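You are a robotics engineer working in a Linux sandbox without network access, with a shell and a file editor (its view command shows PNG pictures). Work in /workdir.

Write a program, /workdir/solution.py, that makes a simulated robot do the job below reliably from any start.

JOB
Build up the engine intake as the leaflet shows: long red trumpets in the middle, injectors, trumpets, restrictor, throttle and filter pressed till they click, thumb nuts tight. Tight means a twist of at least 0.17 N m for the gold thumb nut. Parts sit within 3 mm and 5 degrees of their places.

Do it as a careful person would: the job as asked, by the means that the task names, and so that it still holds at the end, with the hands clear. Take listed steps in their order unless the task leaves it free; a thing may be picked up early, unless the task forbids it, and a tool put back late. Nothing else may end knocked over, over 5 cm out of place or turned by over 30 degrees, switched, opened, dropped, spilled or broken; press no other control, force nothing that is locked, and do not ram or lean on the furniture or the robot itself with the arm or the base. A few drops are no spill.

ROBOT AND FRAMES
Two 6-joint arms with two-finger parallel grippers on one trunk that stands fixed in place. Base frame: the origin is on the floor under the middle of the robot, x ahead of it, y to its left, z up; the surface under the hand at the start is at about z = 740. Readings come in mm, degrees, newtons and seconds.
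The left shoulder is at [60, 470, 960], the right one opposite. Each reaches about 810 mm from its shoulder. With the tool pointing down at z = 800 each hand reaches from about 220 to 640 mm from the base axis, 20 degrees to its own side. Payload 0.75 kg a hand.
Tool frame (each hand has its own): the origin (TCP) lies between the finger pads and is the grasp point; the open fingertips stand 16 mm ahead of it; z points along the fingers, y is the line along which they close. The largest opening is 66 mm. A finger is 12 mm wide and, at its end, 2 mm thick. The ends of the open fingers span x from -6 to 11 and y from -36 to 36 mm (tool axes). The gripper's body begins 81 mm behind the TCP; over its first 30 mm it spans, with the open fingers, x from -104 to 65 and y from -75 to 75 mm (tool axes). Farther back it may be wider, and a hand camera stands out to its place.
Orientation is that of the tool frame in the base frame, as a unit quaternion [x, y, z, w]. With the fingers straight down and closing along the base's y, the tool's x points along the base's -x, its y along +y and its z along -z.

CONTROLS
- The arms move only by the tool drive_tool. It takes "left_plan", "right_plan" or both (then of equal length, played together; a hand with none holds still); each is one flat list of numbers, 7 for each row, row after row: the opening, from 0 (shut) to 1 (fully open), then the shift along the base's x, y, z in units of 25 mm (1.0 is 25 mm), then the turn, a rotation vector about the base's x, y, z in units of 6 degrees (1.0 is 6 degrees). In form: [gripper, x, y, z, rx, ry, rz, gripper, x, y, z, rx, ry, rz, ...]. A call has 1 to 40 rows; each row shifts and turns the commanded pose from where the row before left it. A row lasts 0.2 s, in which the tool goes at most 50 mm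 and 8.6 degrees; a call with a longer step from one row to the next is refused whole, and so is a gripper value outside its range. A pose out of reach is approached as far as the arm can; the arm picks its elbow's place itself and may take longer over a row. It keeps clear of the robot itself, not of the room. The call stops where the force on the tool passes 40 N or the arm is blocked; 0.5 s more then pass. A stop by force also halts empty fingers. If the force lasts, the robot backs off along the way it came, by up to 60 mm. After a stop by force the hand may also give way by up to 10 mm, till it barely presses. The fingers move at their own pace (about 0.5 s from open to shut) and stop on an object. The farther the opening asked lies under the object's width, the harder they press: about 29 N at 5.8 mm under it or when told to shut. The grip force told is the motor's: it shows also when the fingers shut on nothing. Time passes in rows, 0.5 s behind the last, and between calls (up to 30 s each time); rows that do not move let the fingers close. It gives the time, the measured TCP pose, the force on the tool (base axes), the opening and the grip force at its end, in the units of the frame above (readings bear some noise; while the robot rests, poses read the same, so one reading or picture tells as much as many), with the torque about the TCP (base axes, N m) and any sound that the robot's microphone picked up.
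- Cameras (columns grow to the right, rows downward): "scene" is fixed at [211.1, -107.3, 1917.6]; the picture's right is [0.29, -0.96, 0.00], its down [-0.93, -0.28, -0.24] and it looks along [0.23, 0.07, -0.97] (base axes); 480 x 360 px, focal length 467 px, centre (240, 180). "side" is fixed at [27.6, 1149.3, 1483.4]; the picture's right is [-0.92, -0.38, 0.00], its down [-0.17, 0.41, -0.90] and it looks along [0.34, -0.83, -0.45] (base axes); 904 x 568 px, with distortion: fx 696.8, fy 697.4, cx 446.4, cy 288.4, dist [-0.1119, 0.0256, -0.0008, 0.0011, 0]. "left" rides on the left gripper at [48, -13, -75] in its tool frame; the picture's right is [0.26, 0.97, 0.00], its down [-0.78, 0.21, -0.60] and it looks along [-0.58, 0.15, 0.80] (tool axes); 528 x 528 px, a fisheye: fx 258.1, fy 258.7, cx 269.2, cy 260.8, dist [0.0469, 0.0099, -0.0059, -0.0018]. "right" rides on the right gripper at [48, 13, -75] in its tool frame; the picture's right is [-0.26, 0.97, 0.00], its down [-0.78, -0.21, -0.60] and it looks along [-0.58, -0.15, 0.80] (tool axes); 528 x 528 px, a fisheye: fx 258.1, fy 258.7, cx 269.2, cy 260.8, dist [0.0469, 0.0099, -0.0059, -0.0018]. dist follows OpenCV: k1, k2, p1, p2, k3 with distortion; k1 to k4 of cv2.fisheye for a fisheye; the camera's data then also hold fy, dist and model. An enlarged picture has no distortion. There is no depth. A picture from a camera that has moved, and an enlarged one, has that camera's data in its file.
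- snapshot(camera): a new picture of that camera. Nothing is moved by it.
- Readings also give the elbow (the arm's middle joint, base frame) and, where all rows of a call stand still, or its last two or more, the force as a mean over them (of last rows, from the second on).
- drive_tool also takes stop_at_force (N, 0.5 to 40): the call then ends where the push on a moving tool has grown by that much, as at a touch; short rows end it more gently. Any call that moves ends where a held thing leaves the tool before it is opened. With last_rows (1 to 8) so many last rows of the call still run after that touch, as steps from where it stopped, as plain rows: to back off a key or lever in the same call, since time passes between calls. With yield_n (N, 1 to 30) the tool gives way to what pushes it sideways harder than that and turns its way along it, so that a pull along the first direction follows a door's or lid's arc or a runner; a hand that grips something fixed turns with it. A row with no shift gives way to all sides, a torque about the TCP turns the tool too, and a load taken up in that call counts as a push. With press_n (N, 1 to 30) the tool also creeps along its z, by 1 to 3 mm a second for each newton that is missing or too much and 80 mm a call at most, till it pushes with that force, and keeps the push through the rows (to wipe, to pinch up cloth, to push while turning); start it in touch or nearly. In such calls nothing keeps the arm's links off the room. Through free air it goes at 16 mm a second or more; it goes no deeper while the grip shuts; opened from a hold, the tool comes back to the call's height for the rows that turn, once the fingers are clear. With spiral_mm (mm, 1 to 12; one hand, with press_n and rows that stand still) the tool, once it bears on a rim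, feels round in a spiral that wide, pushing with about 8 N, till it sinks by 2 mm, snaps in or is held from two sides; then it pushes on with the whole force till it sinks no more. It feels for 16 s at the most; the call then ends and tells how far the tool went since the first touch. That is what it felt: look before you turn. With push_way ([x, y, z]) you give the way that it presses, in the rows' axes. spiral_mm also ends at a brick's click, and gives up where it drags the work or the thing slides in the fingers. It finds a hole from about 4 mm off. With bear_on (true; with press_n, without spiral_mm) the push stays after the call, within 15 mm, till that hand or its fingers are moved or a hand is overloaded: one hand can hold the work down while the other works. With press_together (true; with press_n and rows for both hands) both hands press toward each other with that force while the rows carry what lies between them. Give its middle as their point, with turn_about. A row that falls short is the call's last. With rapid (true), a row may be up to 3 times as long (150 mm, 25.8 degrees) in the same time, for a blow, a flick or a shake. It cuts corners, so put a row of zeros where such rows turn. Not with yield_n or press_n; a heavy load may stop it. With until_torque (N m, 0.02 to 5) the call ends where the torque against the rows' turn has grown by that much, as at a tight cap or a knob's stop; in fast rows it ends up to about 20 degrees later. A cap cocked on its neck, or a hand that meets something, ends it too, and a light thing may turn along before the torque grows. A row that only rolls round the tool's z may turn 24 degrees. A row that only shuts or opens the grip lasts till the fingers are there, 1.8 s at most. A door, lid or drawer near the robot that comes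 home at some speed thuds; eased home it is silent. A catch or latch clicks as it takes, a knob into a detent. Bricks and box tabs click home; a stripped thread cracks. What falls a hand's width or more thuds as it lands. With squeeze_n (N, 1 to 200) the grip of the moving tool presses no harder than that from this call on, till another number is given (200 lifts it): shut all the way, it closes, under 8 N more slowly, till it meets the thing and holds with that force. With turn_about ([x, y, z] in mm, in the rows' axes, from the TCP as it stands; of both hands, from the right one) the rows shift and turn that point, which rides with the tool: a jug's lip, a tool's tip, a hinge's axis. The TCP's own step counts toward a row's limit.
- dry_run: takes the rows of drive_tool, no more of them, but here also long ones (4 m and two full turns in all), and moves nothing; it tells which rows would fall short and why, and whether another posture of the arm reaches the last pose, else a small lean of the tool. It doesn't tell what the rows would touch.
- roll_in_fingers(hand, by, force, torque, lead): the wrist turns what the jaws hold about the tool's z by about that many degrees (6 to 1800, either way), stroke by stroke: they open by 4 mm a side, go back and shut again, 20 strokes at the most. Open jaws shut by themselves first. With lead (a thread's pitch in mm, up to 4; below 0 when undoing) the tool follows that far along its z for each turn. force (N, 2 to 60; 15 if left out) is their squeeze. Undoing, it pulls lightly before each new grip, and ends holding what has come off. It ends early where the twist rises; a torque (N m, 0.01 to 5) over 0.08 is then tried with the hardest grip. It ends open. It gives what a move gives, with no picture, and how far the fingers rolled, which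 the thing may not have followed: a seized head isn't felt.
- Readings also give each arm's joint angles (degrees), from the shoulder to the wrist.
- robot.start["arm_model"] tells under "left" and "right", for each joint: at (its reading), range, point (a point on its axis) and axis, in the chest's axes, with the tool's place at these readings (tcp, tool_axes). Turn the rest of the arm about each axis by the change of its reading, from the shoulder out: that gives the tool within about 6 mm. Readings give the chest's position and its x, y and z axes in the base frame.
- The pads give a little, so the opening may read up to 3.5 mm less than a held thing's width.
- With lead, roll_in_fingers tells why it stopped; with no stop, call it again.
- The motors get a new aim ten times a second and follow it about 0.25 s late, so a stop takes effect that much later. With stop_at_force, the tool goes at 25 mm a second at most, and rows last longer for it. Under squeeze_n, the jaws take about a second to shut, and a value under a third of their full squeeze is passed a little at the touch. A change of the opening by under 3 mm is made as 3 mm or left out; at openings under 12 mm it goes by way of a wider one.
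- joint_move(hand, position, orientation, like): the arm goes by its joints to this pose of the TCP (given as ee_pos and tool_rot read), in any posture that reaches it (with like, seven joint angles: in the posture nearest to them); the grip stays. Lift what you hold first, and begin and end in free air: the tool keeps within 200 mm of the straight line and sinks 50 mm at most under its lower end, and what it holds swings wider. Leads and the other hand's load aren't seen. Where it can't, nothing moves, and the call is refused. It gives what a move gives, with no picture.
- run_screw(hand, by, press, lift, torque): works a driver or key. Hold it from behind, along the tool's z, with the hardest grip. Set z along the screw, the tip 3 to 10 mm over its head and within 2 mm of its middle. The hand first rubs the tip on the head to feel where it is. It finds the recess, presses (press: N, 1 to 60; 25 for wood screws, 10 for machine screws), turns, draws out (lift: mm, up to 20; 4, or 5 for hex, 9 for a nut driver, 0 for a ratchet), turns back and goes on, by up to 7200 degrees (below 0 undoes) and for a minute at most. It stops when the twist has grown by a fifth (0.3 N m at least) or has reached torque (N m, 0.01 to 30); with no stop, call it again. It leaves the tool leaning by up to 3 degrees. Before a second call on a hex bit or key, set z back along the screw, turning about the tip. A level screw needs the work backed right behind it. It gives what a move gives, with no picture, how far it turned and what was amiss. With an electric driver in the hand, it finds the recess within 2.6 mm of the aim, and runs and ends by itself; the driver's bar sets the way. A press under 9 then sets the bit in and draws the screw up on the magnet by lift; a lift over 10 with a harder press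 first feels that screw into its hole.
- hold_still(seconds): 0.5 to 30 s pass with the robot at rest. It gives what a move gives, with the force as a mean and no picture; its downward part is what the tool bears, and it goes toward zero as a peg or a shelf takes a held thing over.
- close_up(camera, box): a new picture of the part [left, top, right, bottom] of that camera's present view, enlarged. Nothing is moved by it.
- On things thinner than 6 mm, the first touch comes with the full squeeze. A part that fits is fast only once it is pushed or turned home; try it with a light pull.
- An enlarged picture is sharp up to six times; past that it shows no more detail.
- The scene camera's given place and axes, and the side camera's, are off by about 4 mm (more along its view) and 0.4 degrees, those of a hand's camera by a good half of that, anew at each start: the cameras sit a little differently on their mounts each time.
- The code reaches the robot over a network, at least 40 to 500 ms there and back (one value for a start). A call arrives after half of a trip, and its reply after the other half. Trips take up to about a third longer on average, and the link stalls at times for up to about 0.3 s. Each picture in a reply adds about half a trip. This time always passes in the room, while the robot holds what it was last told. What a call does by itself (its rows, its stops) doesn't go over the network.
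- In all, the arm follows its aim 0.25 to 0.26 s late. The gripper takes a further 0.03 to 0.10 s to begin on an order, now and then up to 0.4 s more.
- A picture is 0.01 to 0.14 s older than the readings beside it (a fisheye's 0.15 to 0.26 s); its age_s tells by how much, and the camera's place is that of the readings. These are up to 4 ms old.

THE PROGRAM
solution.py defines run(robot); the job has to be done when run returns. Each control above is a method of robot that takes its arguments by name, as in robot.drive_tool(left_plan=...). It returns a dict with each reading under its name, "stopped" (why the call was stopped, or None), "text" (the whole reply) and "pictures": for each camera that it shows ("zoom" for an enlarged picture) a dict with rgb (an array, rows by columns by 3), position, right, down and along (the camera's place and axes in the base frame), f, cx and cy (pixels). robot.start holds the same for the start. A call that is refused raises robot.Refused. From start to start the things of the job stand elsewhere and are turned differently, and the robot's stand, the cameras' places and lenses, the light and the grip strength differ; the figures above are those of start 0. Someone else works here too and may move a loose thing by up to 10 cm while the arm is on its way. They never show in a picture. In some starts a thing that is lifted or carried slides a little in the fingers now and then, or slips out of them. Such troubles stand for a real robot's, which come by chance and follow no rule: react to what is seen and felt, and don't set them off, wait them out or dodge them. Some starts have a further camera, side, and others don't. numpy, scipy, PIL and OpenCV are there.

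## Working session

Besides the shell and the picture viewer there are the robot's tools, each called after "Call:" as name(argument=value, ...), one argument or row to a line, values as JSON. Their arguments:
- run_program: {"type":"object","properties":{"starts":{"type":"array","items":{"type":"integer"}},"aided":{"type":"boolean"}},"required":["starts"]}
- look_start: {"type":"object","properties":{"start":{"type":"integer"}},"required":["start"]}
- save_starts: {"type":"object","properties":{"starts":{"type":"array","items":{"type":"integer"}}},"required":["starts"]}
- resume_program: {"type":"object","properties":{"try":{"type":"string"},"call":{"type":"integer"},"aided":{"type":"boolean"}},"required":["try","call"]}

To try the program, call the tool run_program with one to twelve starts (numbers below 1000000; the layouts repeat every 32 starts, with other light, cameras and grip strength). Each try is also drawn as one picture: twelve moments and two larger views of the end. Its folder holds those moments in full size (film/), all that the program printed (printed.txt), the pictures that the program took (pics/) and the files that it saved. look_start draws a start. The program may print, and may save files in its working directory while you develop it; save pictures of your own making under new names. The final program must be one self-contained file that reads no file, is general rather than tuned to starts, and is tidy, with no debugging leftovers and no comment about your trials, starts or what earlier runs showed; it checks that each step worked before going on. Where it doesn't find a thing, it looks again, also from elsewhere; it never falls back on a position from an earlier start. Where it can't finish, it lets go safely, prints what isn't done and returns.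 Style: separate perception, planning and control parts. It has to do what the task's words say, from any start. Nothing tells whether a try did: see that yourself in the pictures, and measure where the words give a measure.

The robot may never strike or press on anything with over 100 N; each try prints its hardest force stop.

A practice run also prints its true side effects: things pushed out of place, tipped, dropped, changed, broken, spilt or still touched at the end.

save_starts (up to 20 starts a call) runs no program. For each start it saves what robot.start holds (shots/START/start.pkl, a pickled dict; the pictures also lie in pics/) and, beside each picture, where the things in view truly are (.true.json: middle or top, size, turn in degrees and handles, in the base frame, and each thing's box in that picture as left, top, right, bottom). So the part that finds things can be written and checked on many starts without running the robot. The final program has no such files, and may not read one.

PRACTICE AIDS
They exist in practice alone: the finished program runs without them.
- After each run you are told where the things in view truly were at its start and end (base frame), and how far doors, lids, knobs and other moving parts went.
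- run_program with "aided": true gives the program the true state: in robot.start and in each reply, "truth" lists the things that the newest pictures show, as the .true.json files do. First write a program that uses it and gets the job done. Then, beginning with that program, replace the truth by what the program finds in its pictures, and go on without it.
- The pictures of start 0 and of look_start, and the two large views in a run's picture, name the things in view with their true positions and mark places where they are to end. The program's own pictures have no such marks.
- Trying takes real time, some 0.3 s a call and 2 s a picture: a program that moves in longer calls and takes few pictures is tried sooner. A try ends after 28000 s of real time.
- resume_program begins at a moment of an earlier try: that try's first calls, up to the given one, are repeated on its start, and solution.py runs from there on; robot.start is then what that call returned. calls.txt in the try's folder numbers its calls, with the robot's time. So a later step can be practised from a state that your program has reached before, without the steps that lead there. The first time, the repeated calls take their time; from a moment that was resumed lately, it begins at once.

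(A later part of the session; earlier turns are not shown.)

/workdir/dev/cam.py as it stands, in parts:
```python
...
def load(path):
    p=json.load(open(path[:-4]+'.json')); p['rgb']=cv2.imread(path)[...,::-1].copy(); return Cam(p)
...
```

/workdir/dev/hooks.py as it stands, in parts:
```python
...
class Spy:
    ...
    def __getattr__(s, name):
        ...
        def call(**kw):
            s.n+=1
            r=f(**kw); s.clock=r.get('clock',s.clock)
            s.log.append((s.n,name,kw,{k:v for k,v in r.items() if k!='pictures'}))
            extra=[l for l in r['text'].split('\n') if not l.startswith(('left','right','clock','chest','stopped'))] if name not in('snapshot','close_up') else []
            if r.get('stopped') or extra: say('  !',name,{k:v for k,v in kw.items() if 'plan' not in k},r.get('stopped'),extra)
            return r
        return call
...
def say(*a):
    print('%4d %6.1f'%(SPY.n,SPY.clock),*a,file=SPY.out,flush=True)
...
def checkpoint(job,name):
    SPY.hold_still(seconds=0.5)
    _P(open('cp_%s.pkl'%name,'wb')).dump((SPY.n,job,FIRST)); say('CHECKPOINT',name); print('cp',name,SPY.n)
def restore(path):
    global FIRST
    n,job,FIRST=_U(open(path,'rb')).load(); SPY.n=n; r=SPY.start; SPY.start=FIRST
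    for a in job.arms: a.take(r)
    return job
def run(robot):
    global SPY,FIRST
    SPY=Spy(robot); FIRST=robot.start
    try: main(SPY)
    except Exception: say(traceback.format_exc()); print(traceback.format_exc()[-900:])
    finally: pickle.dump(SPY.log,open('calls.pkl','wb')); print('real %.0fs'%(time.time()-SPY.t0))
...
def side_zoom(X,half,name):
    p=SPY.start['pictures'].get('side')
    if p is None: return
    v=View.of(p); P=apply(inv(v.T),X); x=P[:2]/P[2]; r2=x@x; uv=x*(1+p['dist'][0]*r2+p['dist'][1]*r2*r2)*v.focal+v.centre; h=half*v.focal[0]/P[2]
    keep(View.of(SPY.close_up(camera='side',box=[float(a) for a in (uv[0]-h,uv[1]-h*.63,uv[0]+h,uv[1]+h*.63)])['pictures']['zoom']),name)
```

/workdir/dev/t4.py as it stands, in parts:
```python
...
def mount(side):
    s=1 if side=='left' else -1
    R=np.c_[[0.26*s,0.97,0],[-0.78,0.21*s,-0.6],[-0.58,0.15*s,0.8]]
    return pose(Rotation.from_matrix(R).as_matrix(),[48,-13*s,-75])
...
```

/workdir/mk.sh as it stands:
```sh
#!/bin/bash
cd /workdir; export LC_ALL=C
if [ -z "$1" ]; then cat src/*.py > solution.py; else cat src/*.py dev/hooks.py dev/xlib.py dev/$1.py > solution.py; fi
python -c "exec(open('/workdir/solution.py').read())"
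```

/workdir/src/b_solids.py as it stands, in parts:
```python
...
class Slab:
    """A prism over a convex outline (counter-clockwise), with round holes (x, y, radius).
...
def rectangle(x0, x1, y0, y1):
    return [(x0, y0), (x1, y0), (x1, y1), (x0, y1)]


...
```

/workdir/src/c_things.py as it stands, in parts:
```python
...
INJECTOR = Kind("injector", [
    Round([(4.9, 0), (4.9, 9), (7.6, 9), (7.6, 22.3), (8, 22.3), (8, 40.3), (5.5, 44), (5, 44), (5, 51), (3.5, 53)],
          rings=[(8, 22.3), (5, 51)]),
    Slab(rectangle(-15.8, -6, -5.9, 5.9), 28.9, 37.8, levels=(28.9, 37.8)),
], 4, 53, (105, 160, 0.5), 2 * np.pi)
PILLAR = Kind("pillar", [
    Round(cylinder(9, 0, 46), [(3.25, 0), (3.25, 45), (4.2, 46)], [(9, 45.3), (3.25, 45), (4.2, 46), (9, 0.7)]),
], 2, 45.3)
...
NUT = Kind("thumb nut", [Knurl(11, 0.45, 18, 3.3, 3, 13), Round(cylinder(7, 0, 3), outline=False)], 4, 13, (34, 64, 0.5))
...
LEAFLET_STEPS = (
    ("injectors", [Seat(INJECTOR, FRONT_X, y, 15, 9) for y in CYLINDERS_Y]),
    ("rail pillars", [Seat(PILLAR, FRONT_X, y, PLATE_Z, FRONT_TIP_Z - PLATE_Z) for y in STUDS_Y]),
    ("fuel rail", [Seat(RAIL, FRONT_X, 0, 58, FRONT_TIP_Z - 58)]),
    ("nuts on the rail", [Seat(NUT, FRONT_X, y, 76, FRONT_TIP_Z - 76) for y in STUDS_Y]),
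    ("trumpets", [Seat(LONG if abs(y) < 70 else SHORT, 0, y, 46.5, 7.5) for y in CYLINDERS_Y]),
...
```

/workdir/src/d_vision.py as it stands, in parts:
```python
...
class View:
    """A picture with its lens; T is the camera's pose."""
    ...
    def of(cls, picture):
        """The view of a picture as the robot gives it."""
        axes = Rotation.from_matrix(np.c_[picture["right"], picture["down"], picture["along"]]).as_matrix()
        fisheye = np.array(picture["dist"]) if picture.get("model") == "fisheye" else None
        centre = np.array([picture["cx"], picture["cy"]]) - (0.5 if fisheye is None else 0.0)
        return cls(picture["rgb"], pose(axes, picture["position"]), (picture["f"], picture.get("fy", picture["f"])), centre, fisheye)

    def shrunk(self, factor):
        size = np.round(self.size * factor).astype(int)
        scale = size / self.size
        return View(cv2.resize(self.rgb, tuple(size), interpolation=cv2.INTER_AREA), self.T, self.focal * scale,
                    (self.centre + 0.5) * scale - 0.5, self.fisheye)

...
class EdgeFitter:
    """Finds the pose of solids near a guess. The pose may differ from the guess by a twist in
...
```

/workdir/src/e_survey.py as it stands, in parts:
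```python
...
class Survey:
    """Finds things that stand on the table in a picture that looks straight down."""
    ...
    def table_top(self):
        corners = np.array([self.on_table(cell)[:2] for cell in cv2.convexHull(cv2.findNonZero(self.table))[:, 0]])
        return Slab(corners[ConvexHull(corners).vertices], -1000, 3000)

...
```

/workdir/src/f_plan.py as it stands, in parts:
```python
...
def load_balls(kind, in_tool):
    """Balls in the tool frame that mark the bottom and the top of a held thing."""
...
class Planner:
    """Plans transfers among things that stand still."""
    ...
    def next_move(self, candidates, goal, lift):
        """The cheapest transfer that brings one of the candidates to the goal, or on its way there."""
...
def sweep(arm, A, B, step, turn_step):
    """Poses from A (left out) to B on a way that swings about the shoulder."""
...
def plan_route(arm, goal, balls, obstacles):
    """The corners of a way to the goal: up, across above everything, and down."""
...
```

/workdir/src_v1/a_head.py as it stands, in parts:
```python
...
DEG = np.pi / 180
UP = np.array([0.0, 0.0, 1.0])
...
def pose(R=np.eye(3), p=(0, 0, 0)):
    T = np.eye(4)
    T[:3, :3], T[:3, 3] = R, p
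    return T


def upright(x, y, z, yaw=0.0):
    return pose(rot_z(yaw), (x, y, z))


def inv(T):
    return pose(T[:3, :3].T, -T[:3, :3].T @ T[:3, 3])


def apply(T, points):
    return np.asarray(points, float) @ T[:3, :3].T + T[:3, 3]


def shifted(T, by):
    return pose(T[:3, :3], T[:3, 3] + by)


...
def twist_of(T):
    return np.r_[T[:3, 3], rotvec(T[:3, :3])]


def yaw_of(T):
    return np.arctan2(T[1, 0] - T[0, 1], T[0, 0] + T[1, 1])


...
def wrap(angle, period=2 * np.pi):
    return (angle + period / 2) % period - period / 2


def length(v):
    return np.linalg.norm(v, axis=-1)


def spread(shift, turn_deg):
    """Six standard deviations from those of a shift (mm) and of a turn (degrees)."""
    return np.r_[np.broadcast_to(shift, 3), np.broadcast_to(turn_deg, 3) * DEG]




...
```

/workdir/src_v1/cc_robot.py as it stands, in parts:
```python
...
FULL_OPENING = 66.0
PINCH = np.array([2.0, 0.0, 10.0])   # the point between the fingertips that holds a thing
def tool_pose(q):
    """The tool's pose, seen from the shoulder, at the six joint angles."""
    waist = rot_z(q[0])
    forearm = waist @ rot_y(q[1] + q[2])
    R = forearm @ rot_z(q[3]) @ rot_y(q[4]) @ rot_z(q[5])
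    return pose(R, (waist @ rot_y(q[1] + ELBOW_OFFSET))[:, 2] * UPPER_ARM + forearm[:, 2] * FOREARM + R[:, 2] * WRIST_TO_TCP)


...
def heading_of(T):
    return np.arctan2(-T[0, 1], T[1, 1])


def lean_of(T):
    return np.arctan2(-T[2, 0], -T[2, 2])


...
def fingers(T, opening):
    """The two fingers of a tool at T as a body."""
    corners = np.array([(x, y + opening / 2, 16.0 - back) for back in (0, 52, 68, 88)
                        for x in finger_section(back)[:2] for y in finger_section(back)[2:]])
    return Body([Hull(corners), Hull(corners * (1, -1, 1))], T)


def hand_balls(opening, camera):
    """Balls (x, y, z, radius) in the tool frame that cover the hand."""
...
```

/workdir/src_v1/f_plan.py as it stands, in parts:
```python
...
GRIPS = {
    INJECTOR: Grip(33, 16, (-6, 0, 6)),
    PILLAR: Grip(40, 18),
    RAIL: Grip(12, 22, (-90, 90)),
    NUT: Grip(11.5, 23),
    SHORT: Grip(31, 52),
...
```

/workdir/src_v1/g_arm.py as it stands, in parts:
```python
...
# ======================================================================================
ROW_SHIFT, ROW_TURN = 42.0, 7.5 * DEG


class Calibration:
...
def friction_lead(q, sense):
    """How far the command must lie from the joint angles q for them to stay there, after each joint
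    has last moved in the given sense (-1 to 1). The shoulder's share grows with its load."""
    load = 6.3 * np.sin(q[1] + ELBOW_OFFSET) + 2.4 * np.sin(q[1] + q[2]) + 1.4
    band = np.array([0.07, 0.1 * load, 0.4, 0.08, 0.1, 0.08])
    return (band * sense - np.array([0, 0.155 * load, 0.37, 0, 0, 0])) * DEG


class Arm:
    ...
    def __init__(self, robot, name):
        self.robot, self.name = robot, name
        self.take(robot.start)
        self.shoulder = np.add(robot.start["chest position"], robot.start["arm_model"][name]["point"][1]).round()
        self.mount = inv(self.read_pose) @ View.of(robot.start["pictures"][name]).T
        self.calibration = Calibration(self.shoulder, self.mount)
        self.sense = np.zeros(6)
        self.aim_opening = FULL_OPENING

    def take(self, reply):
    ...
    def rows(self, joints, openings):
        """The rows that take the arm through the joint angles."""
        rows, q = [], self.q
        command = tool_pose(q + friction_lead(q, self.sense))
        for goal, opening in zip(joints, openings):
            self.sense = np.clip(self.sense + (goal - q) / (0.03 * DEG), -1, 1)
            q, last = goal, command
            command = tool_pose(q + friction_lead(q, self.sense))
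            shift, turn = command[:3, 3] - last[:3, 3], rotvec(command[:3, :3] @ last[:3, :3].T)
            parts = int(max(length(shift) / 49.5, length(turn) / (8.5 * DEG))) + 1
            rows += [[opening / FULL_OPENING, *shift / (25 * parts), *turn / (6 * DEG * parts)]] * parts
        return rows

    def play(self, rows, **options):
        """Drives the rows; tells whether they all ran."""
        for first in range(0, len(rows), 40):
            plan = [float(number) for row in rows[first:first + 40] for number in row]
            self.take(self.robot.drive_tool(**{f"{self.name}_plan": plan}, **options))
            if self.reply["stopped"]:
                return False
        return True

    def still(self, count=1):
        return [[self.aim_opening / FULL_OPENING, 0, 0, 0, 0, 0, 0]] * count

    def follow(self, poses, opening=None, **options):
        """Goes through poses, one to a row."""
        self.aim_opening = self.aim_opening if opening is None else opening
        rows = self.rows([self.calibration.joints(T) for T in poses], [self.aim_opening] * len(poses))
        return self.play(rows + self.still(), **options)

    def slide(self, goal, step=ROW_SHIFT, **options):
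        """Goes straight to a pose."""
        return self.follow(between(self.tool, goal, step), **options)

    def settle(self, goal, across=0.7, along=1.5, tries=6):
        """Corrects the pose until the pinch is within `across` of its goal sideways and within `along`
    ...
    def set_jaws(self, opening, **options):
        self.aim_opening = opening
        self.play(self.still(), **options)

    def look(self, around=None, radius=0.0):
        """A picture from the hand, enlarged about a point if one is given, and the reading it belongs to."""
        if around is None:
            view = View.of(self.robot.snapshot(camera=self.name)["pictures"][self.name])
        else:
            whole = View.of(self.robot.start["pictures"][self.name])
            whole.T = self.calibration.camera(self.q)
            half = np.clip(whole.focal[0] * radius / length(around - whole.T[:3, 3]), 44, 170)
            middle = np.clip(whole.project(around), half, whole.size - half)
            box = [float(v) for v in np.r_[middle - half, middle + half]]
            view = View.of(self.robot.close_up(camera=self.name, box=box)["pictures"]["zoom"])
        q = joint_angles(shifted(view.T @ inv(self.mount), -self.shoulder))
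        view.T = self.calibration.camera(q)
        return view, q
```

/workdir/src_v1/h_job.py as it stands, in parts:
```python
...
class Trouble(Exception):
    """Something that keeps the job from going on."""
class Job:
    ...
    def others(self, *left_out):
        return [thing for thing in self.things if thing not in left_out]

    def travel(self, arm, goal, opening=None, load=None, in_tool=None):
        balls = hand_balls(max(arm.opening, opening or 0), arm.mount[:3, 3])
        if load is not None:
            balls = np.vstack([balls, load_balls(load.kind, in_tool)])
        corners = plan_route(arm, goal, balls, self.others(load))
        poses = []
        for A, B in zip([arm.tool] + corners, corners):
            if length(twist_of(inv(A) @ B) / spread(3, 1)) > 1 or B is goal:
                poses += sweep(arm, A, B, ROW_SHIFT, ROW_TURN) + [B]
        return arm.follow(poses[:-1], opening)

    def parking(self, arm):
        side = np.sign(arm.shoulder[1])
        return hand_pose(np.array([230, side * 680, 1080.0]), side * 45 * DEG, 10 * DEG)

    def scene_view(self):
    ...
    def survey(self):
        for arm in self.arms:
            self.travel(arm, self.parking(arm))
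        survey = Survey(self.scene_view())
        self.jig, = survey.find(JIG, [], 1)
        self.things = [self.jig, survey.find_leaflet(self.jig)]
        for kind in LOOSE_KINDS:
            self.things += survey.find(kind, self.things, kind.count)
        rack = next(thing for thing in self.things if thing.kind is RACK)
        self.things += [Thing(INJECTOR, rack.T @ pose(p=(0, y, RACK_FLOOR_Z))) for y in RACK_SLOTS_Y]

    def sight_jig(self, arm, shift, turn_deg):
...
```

```bash
cd /workdir && python - <<'EOF'
p='/workdir/src/g_arm.py'; s=open(p).read()
s=s.replace('''        self.sense = np.zeros(6)
        self.aim_opening = FULL_OPENING
''','''        self.sense, self.led = np.zeros(6), True
        self.aim_opening = FULL_OPENING
        self.load, self.in_tool = None, None
''')
s=s.replace('''        command = tool_pose(q + friction_lead(q, self.sense))
        for goal''','''        command = tool_pose(q + friction_lead(q, self.sense) * self.led)
        self.led = True
        for goal''')
s=s.replace('''            if self.reply["stopped"]:
                return False''','''            if self.reply["stopped"]:
                self.led = "now the measured one" not in self.reply["stopped"]
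                return False''')
s=s.replace('''    def look(self''','''    def press(self, force, rows=5, **options):
        """Pushes straight down with a force; tells whether something clicked."""
        self.play(self.still(rows), press_n=force, push_way=[0, 0, -1], **options)
        return "snap" in str(self.reply.get("heard"))

    def look(self''')
s=s.replace('''            view = View.of(self.robot.close_up(camera=self.name, box=box)["pictures"]["zoom"])
''','''            view = View.of(self.robot.close_up(camera=self.name, box=box)["pictures"]["zoom"])
            view = view.shrunk(min(1.0, PIXELS_PER_MM * length(around - whole.T[:3, 3]) / view.focal[0]))
''')
s=s.replace("ROW_SHIFT, ROW_TURN = 42.0, 7.5 * DEG\n","ROW_SHIFT, ROW_TURN = 42.0, 7.5 * DEG\nPIXELS_PER_MM = 4.5\n")
open(p,'w').write(s)

p='/workdir/src/h_job.py'; s=open(p).read()
a=s.index('    def travel('); b=s.index('    def parking(')
s=s[:a]+'''    def travel(self, arm, goal, opening=None):
        balls = hand_balls(max(arm.opening, opening or 0), arm.mount[:3, 3])
        if arm.load:
            balls = np.vstack([balls, load_balls(arm.load.kind, arm.in_tool)])
        corners = plan_route(arm, goal, balls, self.others(arm.load))
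        poses = []
        for A, B in zip([arm.tool] + corners, corners):
            if length(twist_of(inv(A) @ B) / spread(3, 1)) > 1 or B is goal:
                poses += sweep(arm, A, B, ROW_SHIFT, ROW_TURN) + [B]
        return arm.follow(poses[:-1], opening)

    def park(self, *arms):
        for arm in arms:
            if length(arm.tool[:3, 3] - self.parking(arm)[:3, 3]) > 40:
                self.travel(arm, self.parking(arm))

    def make_room(self, arm):
        self.park(*[other for other in self.arms if other is not arm])

'''+s[b:]
s=s.replace('''        for arm in self.arms:
            self.travel(arm, self.parking(arm))
        survey = Survey(self.scene_view())
''','''        self.park(*self.arms)
        survey = Survey(self.scene_view())
        self.table = survey.table_top()
''')
s=s.rstrip('\n')+'''

    def inspect(self, arm, thing, sigma):
        """Fits a thing that the hand is above."""
        kind = thing.kind
        view, q = arm.look(apply(thing.T, (0, 0, kind.height / 2)), length(kind.high - kind.low) / 2 + 2.5 * sigma[0])
        hiders = [fingers(arm.calibration.tool(q), arm.opening)] + self.others(thing)
        return EdgeFitter(view, kind.solids, thing.T, sigma, hiders=hiders).run()

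    def check_load(self, arm):
        """Looks how the load lies in the fingers."""
        kind = arm.load.kind
        if arm.opening < GRIPS[kind].width - 6:
            raise Trouble(f"the {kind.name} is not in the fingers")
        view, q = arm.look(apply(arm.tool @ arm.in_tool, (0, 0, kind.height / 2)), length(kind.high - kind.low) / 2 + 6)
        tool = arm.calibration.tool(q)
        sigma = spread((2, 1, 2), (1.5, 3, 1.5))
        fit = EdgeFitter(view, kind.solids, tool @ arm.in_tool, sigma, pivot=tool @ pose(p=PINCH), hiders=[fingers(tool, arm.opening)]).run()
        arm.in_tool, arm.load.T = inv(tool) @ fit.T, fit.T

    def pick(self, move):
        arm, thing, kind = move.arm, move.thing, move.thing.kind
        self.make_room(arm)
        grasp = inv(thing.T) @ move.pick
        self.travel(arm, shifted(move.pick, PICK_LIFT * UP), GRIPS[kind].opening)
        turn = 5 if kind is NUT else 2 if kind.period else 0
        fit = self.inspect(arm, thing, spread((4, 4, 2), (0.3, 0.3, turn)))
        if fit.support < 0.35:
            raise Trouble(f"the {kind.name} is not where it was")
        target = upright(*fit.T[:3, 3], yaw_of(fit.T if kind.period else thing.T)) @ grasp
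        thing.T = upright(*fit.T[:3, 3], yaw_of(fit.T))
        arm.slide(shifted(target, 4 * UP), 15)
        arm.settle(target, 1.0, 1.2)
        arm.set_jaws(0, squeeze_n=200)
        arm.load, arm.in_tool = thing, inv(arm.tool) @ thing.T
        arm.slide(shifted(arm.tool, (PICK_LIFT + 5) * UP), 12)
        self.check_load(arm)

    def carrying_pose(self, arm, goal, heading):
        """The tool's pose that puts the load at a goal; a round load may be turned as the heading has it."""
        T = goal @ inv(arm.in_tool)
        period = arm.load.kind.period
        turn = wrap(heading - heading_of(T))
        turn = np.round(turn / period) * period if period else turn
        return goal @ upright(0, 0, 0, turn) @ inv(arm.in_tool)

    def hover(self, move, seat):
        """Brings the load to just above what takes it."""
        arm, heading = move.arm, heading_of(move.place)
        goal = self.jig.T @ seat.T
        self.travel(arm, shifted(self.carrying_pose(arm, goal, heading), (seat.depth + 15) * UP))
        self.check_load(arm)
        self.sight_jig(arm, 2, 0.7)
        T = shifted(self.carrying_pose(arm, goal, heading), (seat.depth + 3) * UP)
        arm.slide(T, 8)
        arm.settle(T, 0.6, 1.5)

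    def release(self, arm):
        thing = arm.load
        thing.T = arm.tool @ arm.in_tool
        arm.set_jaws(GRIPS[thing.kind].opening)
        arm.load = None
        arm.slide(shifted(arm.tool, PICK_LIFT * UP), 12)
'''
open(p,'w').write(s)
EOF
cat > dev/xlib.py <<'EOF'
def state(arm,tag=''):
    T=arm.tool; say(tag,'pinch',apply(inv(JOB.jig.T),apply(T,PINCH)),'head %.1f lean %.1f roll %.1f'%(heading_of(T)/DEG,lean_of(T)/DEG,T[2,1]/DEG),'F',arm.force,'M',arm.moment,'open',arm.opening,arm.reply[arm.name+'_grip_force'])
def rel(T,seat):
    D=inv(JOB.jig.T@seat.T)@T; return np.r_[D[:3,3],D[0,2]/DEG,D[1,2]/DEG,wrap(yaw_of(D),seat.kind.period or 7)/DEG]
def where(arm,seat,tag):
    say(tag,'off',rel(arm.tool@arm.in_tool,seat),'F',arm.force,'M',arm.moment,'open',arm.opening)
def plan(job,seat):
    m=Planner(job.arms,job.things,job.table).next_move([t for t in job.things if t.kind is seat.kind and t.seat is None],job.jig.T@seat.T,seat.depth+12)
    say('PLAN',seat.kind.name,seat.T[:3,3],'%.1f'%m.cost,m.arm.name,'lean %.0f pick %.0f place %.0f'%(lean_of(m.pick)/DEG,heading_of(m.pick)/DEG,heading_of(m.place)/DEG),m.thing.T[:3,3])
    return m
def upgrade(job):
    for t in job.things:
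        t.__dict__.setdefault('seat',None)
    for a in job.arms:
        for k,v in dict(led=True,load=None,in_tool=None).items(): a.__dict__.setdefault(k,v)
    job.__dict__.setdefault('table',Slab(rectangle(250,1000,-700,700),-1000,3000)); return job
EOF
python - <<'EOF'
p='/workdir/dev/hooks.py'; s=open(p).read()
s=s.replace('''            extra=[l for l in r['text'].split('\\n') if not l.startswith(('left','right','clock','chest','stopped'))] if name not in('snapshot','close_up') else []
            if r.get('stopped') or extra: say('  !',name,{k:v for k,v in kw.items() if 'plan' not in k},r.get('stopped'),extra)''','''            extra=[l.replace('tool went since the first touch','went') for l in r['text'].split('\\n') if not l.startswith(('left','right','clock','chest','stopped'))] if name not in('snapshot','close_up') else []
            if r.get('stopped') or extra: say('  !',name if name!='drive_tool' else '',{k:v for k,v in kw.items() if 'plan' not in k and k!='push_way'},(r.get('stopped') or '').replace('the commanded pose is now the measured one','CMD=MEAS').replace('it sank and bears again, or is held from two sides','SANK').replace('stopped in ',''),extra)''')
open(p,'w').write(s)
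EOF
cat > dev/x3.py <<'EOF'
def main(robot):
    global JOB
    job=JOB=upgrade(restore('/workdir/runs/011_start0/cp_cal.pkl'))
    for t in job.things:
        if t.kind is INJECTOR: t.T[2,3]=746.5
    for name,seats in LEAFLET_STEPS[:3]:
        for seat in seats:
            m=plan(job,seat); arm=m.arm
            job.pick(m); state(arm,'lifted'); job.hover(m,seat); where(arm,seat,'hover')
            if seat.kind is not INJECTOR: side_zoom(apply(arm.tool,PINCH),70 if seat.kind is PILLAR else 150,'hover')
            arm.press(25 if seat.kind is INJECTOR else 10,spiral_mm=3); where(arm,seat,'pressed')
            if seat.kind is not INJECTOR:
                arm.press(20); where(arm,seat,'pressed more')
            job.check_load(arm); where(arm,seat,'seen')
            T=arm.tool; job.release(arm); say('lift err',arm.tool[:3,3]-T[:3,3]-40*UP)
            f=job.inspect(arm,m.thing,spread((1,1,2),(1,1,2 if seat.kind.period else 0))); say('SEATED',rel(f.T,seat))
            m.thing.seat=seat; m.thing.T=job.jig.T@seat.T
        checkpoint(job,name.replace(' ','_'))
EOF
./mk.sh x3
```

```text
(no output)
```

Call:
resume_program(
  try="011_start0",
  call=42,
)

```text
start 0: the program ran to its end; ended at 427 s after 169 calls; force stops 0; side effects: none; picture: runs/013_start0/film.png
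truly, at the start (base frame, mm): rail pillar middle [574.0, 230.0, 763.0], turned -113.0 degrees; rail pillar middle [697.0, 183.0, 763.0], turned -118.0 degrees; fuel rail middle [296.0, -78.0, 749.0], turned -83.0 degrees; plenum cover middle [596.0, 344.0, 778.0], turned 1.0 degrees; fuel injector middle [383.0, 102.0, 773.0], turned -83.0 degrees; fuel injector middle [390.0, 48.0, 773.0], turned -83.0 degrees; fuel injector middle [396.0, -7.0, 773.0], turned -83.0 degrees; fuel injector middle [403.0, -61.0, 773.0], turned -83.0 degrees; gold thumb nut middle [328.0, 114.0, 746.0], turned -94.0 degrees; gold thumb nut middle [306.0, 165.0, 746.0], turned -103.0 degrees; short intake trumpet middle [344.0, -258.0, 758.0], turned -93.0 degrees; long intake trumpet middle [317.0, -342.0, 765.0], turned -124.0 degrees; long intake trumpet middle [492.0, -240.0, 765.0], turned -101.0 degrees; short intake trumpet middle [420.0, -395.0, 758.0], turned -108.0 degrees; gold thumb nut middle [524.0, 135.0, 746.0], turned -76.0 degrees; gold thumb nut middle [624.0, 174.0, 746.0], turned -63.0 degrees
truly, at the end (base frame, mm): rail pillar middle [477.0, -106.0, 777.0], turned 173.0 degrees; rail pillar middle [477.0, 36.0, 777.0], turned 167.0 degrees; fuel rail middle [477.0, -35.0, 809.0], turned -90.0 degrees; plenum cover middle [596.0, 344.0, 778.0], turned 1.0 degrees; fuel injector middle [474.0, 73.0, 783.0], turned -126.0 degrees; fuel injector middle [473.0, 0.0, 783.0], turned -83.0 degrees; fuel injector middle [473.0, -140.0, 782.0], turned -89.0 degrees; fuel injector middle [473.0, -72.0, 783.0], turned -67.0 degrees; gold thumb nut middle [328.0, 114.0, 746.0], turned -94.0 degrees; gold thumb nut middle [306.0, 165.0, 746.0], turned -103.0 degrees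; short intake trumpet middle [344.0, -258.0, 758.0], turned -93.0 degrees; long intake trumpet middle [317.0, -342.0, 765.0], turned -124.0 degrees; long intake trumpet middle [492.0, -240.0, 765.0], turned -101.0 degrees; short intake trumpet middle [420.0, -395.0, 758.0], turned -108.0 degrees; gold thumb nut middle [524.0, 135.0, 746.0], turned -76.0 degrees; gold thumb nut middle [624.0, 174.0, 746.0], turned -63.0 degrees
cp injectors 130
cp rail_pillars 185
cp fuel_rail 211
real 217s
```

```bash
cd /workdir && cut -c1-200 runs/013_start0/log.txt
```

```text
  42    0.0 PLAN injector [ -78. -105.   15.] 3.5 right lean 45 pick 13 place 6 [406.13  -6.63 746.5 ]
  44  105.2   fit injector sup 0.52 n 181 [-0.83  0.31 -1.52  0.16 -0.05  0.18] 0.2s
  49  112.0   fit injector sup 0.52 n 215 [-1.06  1.12  0.47 -0.47  0.88 -0.25] 0.1s
  49  112.0 lifted pinch [-155.74   29.84   83.68] head 13.2 lean 44.9 roll 0.5 F [ 1.5  2.9 -6.8] M [0.21 0.03 0.29] open 14.9 29.1
  51  115.8   fit injector sup 0.49 n 216 [ 0.81  0.46 -2.49  0.4   1.6   0.56] 0.1s
  52  115.8   fit jig sup 0.75 n 557 [ 0.87 -0.21 -0.45 -0.18 -0.08 -0.04] 0.6s
  59  126.5 hover off [-0.33  2.3  11.44 -0.41  0.22 -0.21] F [-3.3 -6.6  4.8] M [0.11 0.05 0.25] open 14.9
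  60  135.7   !  {'press_n': 25, 'spiral_mm': 3} row 5 (right hand): SANK; CMD=MEAS ['the right went: [-1.7, -4.0, -12.1]', 'heard: snap']
  60  135.7 pressed off [-0.04  0.43 -0.39 -3.11 -0.99  1.21] F [-3.5 -1.4  2.7] M [ 0.04 -0.08  0.17] open 14.9
  61  135.7   fit injector sup 0.44 n 213 [-1.49 -0.    1.88  0.95  1.9  -0.82] 0.1s
  61  135.7 seen off [ 1.37 -0.09 -0.46 -1.39  0.49  1.04] F [-3.5 -1.4  2.7] M [ 0.04 -0.08  0.17] open 14.9
  63  139.4 lift err [1.85 2.75 7.66]
  64  139.4   fit injector sup 0.53 n 179 [-0.83  0.53  0.15  0.63 -0.03 -0.2 ] 0.2s
  64  139.4 SEATED [ 0.53  0.42 -0.33 -1.41 -0.14  0.84]
  64  139.4 PLAN injector [-78. -35.  15.] 3.7 right lean 45 pick 1 place -6 [412.87 -61.21 746.5 ]
  66  142.8   fit injector sup 0.56 n 170 [-0.09  0.51 -1.08  0.15 -0.09  0.63] 0.2s
  72  150.9   fit injector sup 0.53 n 196 [-0.55  1.08 -0.39  0.9  -0.78 -0.08] 0.1s
  72  150.9 lifted pinch [-146.43  -24.25   82.84] head 1.4 lean 44.3 roll -0.2 F [ 2.9  6.2 -7.3] M [0.12 0.13 0.01] open 14.9 29.2
  74  153.4   fit injector sup 0.50 n 196 [ 1.51 -0.02  1.53 -0.31 -0.94 -1.33] 0.1s
  75  153.4   fit jig sup 0.69 n 605 [ 0.08 -0.14 -0.14 -0.12 -0.13  0.01] 0.7s
  80  161.6 hover off [-0.23 -0.66 11.67 -0.2   0.41 -0.21] F [-2.1 -5.2  3. ] M [0.28 0.09 0.14] open 14.9
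  81  179.9   !  {'press_n': 25, 'spiral_mm': 3}  ['the right went: [-0.3, -0.8, -0.2]']
  81  179.9 pressed off [ 2.16 -0.77  0.27 -2.15 -0.36  1.22] F [4.3 8.4 9.1] M [-0.23 -0.07 -0.26] open 14.9
  82  179.9   fit injector sup 0.52 n 198 [-0.11  0.3   0.1  -1.33  1.03 -0.53] 0.1s
  82  179.9 seen off [ 1.76 -0.05  0.27 -1.2  -1.08  2.53] F [4.3 8.4 9.1] M [-0.23 -0.07 -0.26] open 14.9
  84  184.5 lift err [ -6.92  -5.77 -12.87]
  85  184.5   fit injector sup 0.45 n 185 [-0.04  0.   -0.71 -0.82  0.12  0.12] 0.2s
  85  184.5 SEATED [ 1.74 -0.04 -0.43 -1.12 -0.25  2.65]
  85  184.5 PLAN injector [-78.  35.  15.] 3.7 right lean 45 pick 13 place 6 [399.4   47.96 746.5 ]
  87  188.1   fit injector sup 0.53 n 199 [-1.65  0.36 -0.9  -0.03 -0.03 -0.19] 0.2s
  95  198.6   fit injector sup 0.51 n 210 [-1.23  1.23  1.58  0.52 -0.88  0.04] 0.1s
  95  198.6 lifted pinch [-162.76   83.67   86.21] head 12.6 lean 45.4 roll -0.2 F [ 3.5 10.4 -6.4] M [-0.17 -0.01 -0.16] open 14.9 28.2
  97  202.0   fit injector sup 0.53 n 211 [-0.21  0.02  0.47 -0.78  0.12  0.76] 0.1s
  98  202.0   fit jig sup 0.70 n 617 [ 0.31 -0.25  0.34 -0.03 -0.14 -0.13] 0.7s
 105  213.1 hover off [ 0.47 -0.6  11.42 -0.04 -0.   -0.47] F [-4.7 -8.3  3.1] M [0.28 0.12 0.2 ] open 14.9
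 106  231.5   !  {'press_n': 25, 'spiral_mm': 3}  ['the right went: [0.2, -0.8, -0.2]']
 106  231.5 pressed off [ 2.57  0.56 -0.08 -1.53 -1.    0.15] F [2.  3.4 6.3] M [0.28 0.   0.2 ] open 14.9
 107  231.5   fit injector sup 0.49 n 209 [ 0.   -0.01 -0.61  2.09  1.02 -0.2 ] 0.1s
 107  231.5 seen off [ 1.68 -0.56  0.26 -0.71  0.72 -1.21] F [2.  3.4 6.3] M [0.28 0.   0.2 ] open 14.9
 109  235.9 lift err [ -2.63  -8.66 -11.34]
 110  235.9   fit injector sup 0.35 n 204 [-0.67  0.25 -0.17  0.48  0.06  1.26] 0.2s
 110  235.9 SEATED [ 1.02 -0.3   0.08 -0.66  0.23  0.05]
 110  235.9 PLAN injector [-78. 105.  15.] 3.4 left lean 45 pick 1 place -6 [392.66 102.55 746.5 ]
 113  249.5   fit injector sup 0.57 n 185 [-2.35  0.79  0.76 -0.06  0.01  0.13] 0.2s
 118  256.5   fit injector sup 0.55 n 213 [-0.27  0.57  1.67  0.59 -0.57  1.06] 0.1s
 118  256.5 lifted pinch [-170.37  138.42   86.06] head 0.8 lean 44.9 roll -0.2 F [ 1.1 -1.4 -7.6] M [-0.15  0.04 -0.25] open 14.9 28.7
 120  259.1   fit injector sup 0.51 n 213 [-0.01 -0.01  0.03  0.57  0.11  0.41] 0.1s
 121  259.1   fit jig sup 0.78 n 501 [ 0.03  0.26 -0.38 -0.01  0.02 -0.  ] 0.6s
 124  265.1 hover off [ 0.16  0.51 11.94  0.   -0.08  0.3 ] F [-4.2  6.2  4. ] M [ 0.17 -0.06  0.18] open 14.9
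 125  283.4   !  {'press_n': 25, 'spiral_mm': 3}  ['the left went: [1.5, 1.7, -0.8]']
 125  283.4 pressed off [ 2.8   0.07 -0.15 -1.1   1.55 -4.84] F [-5.2 -7.7 11.7] M [0.1  0.08 0.27] open 14.9
 126  283.4   fit injector sup 0.49 n 219 [-0.09 -0.43 -0.38 -0.81  3.4  -0.94] 0.1s
 126  283.4 seen off [ 0.48 -0.02  0.11  2.28  1.12 -3.64] F [-5.2 -7.7 11.7] M [0.1  0.08 0.27] open 14.9
 128  287.8 lift err [10.79 23.89 -9.79]
 129  287.8   fit injector sup 0.11 n 187 [-0.81 -1.67 -0.56  0.64 -0.22  0.1 ] 0.2s
 129  287.8 SEATED [-0.46 -1.64 -0.38  2.02  0.5  -3.56]
 130  289.8 CHECKPOINT injectors
 130  289.8 PLAN pillar [-78. -70.  12.] 4.0 left lean 40 pick 15 place -74 [578.17 228.59 739.98]
 132  291.9   fit pillar sup 0.71 n 248 [ 2.28  1.91 -1.58  0.24 -0.34 -0.  ] 0.2s
 138  299.9   fit pillar sup 0.69 n 211 [-0.58  1.5  -1.36  0.99 -0.94 -0.76] 0.1s
 138  299.9 lifted pinch [ 19.84 265.84  83.23] head 15.2 lean 39.9 roll -0.2 F [ 2.4 -0.6 -7.8] M [-0.08 -0.1  -0.23] open 16.7 28.9
 140  305.3   fit pillar sup 0.76 n 211 [ 0.59 -0.08 -0.79 -0.25 -0.89  0.18] 0.1s
 141  305.3   fit jig sup 0.78 n 407 [ 0.5  -0.34  0.25 -0.04 -0.01 -0.  ] 0.5s
 148  315.9 hover off [  0.2    0.05  81.61   0.53  -0.44 -89.4 ] F [-15.2  19.6  -0.5] M [-0.2  -0.1   0.04] open 16.4
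 150  329.3 pressed off [ -0.09  -0.81   5.39   0.28   0.03 -89.03] F [-0.8  0.2  3.6] M [ 0.15  0.04 -0.08] open 16.1
 151  331.1 pressed more off [  1.59  -4.31  -1.05   0.15   1.06 -89.04] F [-12.5  18.1  19.7] M [ 0.37  0.38 -0.18] open 15.8
 152  331.1   fit pillar sup 0.43 n 202 [-0.1   0.17 -2.83 -0.22  1.91  0.18] 0.1s
 152  331.1 seen off [  1.08  -1.34   1.29   0.41  -0.85 -89.04] F [-12.5  18.1  19.7] M [ 0.37  0.38 -0.18] open 15.8
 154  335.0 lift err [ -2.25   5.84 -23.4 ]
 155  335.0   fit pillar sup 0.72 n 177 [-1.05 -0.4  -0.6   0.66 -1.48 -0.  ] 0.2s
 155  335.0 SEATED [  0.66  -0.28   0.71  -0.27   0.62 -89.04]
 155  335.0 PLAN pillar [-78.  70.  12.] 2.3 left lean 35 pick -24 place -76 [700.72 182.39 740.  ]
 157  339.9   fit pillar sup 0.80 n 253 [ 2.48  1.54 -1.57 -0.01 -0.42 -0.  ] 0.2s
 167  353.3   fit pillar sup 0.68 n 212 [ 0.05  0.47 -0.72  0.23 -0.87 -0.11] 0.1s
 167  353.3 lifted pinch [143.58 216.93  84.88] head -24.6 lean 35.0 roll -0.0 F [ 0.8 -1.9 -6.7] M [-0.06 -0.28  0.  ] open 16.7 28.9
 169  357.6   fit pillar sup 0.80 n 211 [ 0.1   0.06  0.13 -0.08 -0.06  0.06] 0.1s
 170  357.6   fit jig sup 0.75 n 709 [ 0.02  0.11 -0.14 -0.01  0.03 -0.02] 0.9s
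 177  368.8 hover off [  0.33  -0.54  79.13   0.18  -0.19 -51.69] F [-4.1  1.3 -0.6] M [-0.13 -0.14  0.11] open 16.7
 179  373.1   !  {'press_n': 10, 'spiral_mm': 3} row 5 (left hand): SANK; CMD=MEAS ['the left went: [-0.2, 0.3, -17.6]']
 179  373.1 pressed off [  1.3   -2.79  57.96   0.22   0.37 -51.86] F [-2.3  1.5  0.4] M [-0.04 -0.24  0.09] open 16.7
 180  375.0 pressed more off [  2.21  -5.53  49.93  -0.12   1.39 -51.44] F [-5.8  7.9 16.4] M [ 0.35  0.43 -0.16] open 15.8
 181  375.0   fit pillar sup 0.74 n 207 [ 1.59 -0.01 -1.93  0.07  3.66 -0.08] 0.1s
 181  375.0 seen off [  0.87  -0.66  50.77   0.89  -2.13 -51.41] F [-5.8  7.9 16.4] M [ 0.35  0.43 -0.16] open 15.8
 183  378.7 lift err [ 2.37 -0.31 -4.42]
 184  378.7   fit pillar sup 0.13 n 250 [-0.96  0.91 -4.4  -0.55 -0.52 -0.  ] 0.2s
 184  378.7 SEATED [  0.91   0.82  46.42   0.99  -1.38 -51.4 ]
 185  380.8 CHECKPOINT rail_pillars
 185  380.8 PLAN fuel rail [-78.   0.  58.] 1.7 right lean 15 pick 97 place 90 [302.32 -78.02 739.93]
 188  392.0   fit fuel_rail sup 0.75 n 259 [-0.27 -0.27 -1.85 -0.13 -0.05 -0.09] 0.3s
 196  402.6   fit fuel_rail sup 0.80 n 412 [0.08 1.08 0.42 0.03 0.07 0.  ] 0.2s
 196  402.6 lifted pinch [-257.85  -44.15   51.18] head 96.7 lean 15.1 roll -0.2 F [ -0.7  -0.7 -10.9] M [ 0.23 -0.18 -0.08] open 22.0 28.9
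 198  406.6   fit fuel_rail sup 0.85 n 412 [ 0.19  0.01 -0.09  0.01 -0.05 -0.02] 0.2s
 199  406.6   fit jig sup 0.83 n 311 [-0.07 -0.12  0.47  0.13  0.11  0.04] 0.4s
 203  413.7 hover off [ 0.48  0.06 33.84  0.23  0.21  0.01] F [-3.5 -4.3 -1.1] M [ 0.13 -0.18 -0.08] open 22.0
 205  419.2   !  {'press_n': 10, 'spiral_mm': 3} row 5 (right hand): SANK; CMD=MEAS ['the right went: [-0.1, -0.3, -23.3]']
 205  419.2 pressed off [-0.16 -0.06  5.46  0.82  0.76 -0.06] F [13.  11.7  3.7] M [-0.5   0.18  0.02] open 22.0
 206  421.0 pressed more off [ 0.39  0.32  4.9   0.61  0.17 -0.16] F [-3.8 -6.2 22.3] M [-0.56  0.41  0.1 ] open 22.0
 207  421.0   fit fuel_rail sup 0.82 n 410 [ 0.14  0.23 -0.23  0.22 -3.18 -0.08] 0.2s
 207  421.0 seen off [ 0.21  0.74  5.13  0.37 -3.01 -0.15] F [-3.8 -6.2 22.3] M [-0.56  0.41  0.1 ] open 22.0
 209  424.6 lift err [ 1.77  3.26 -8.25]
 210  424.6   fit fuel_rail sup 0.71 n 258 [-1.19 -0.26 -1.5  -0.3  -0.91  0.43] 0.3s
 210  424.6 SEATED [-0.99  0.57  3.62 -0.55 -2.71  0.26]
 211  426.8 CHECKPOINT fuel_rail
```

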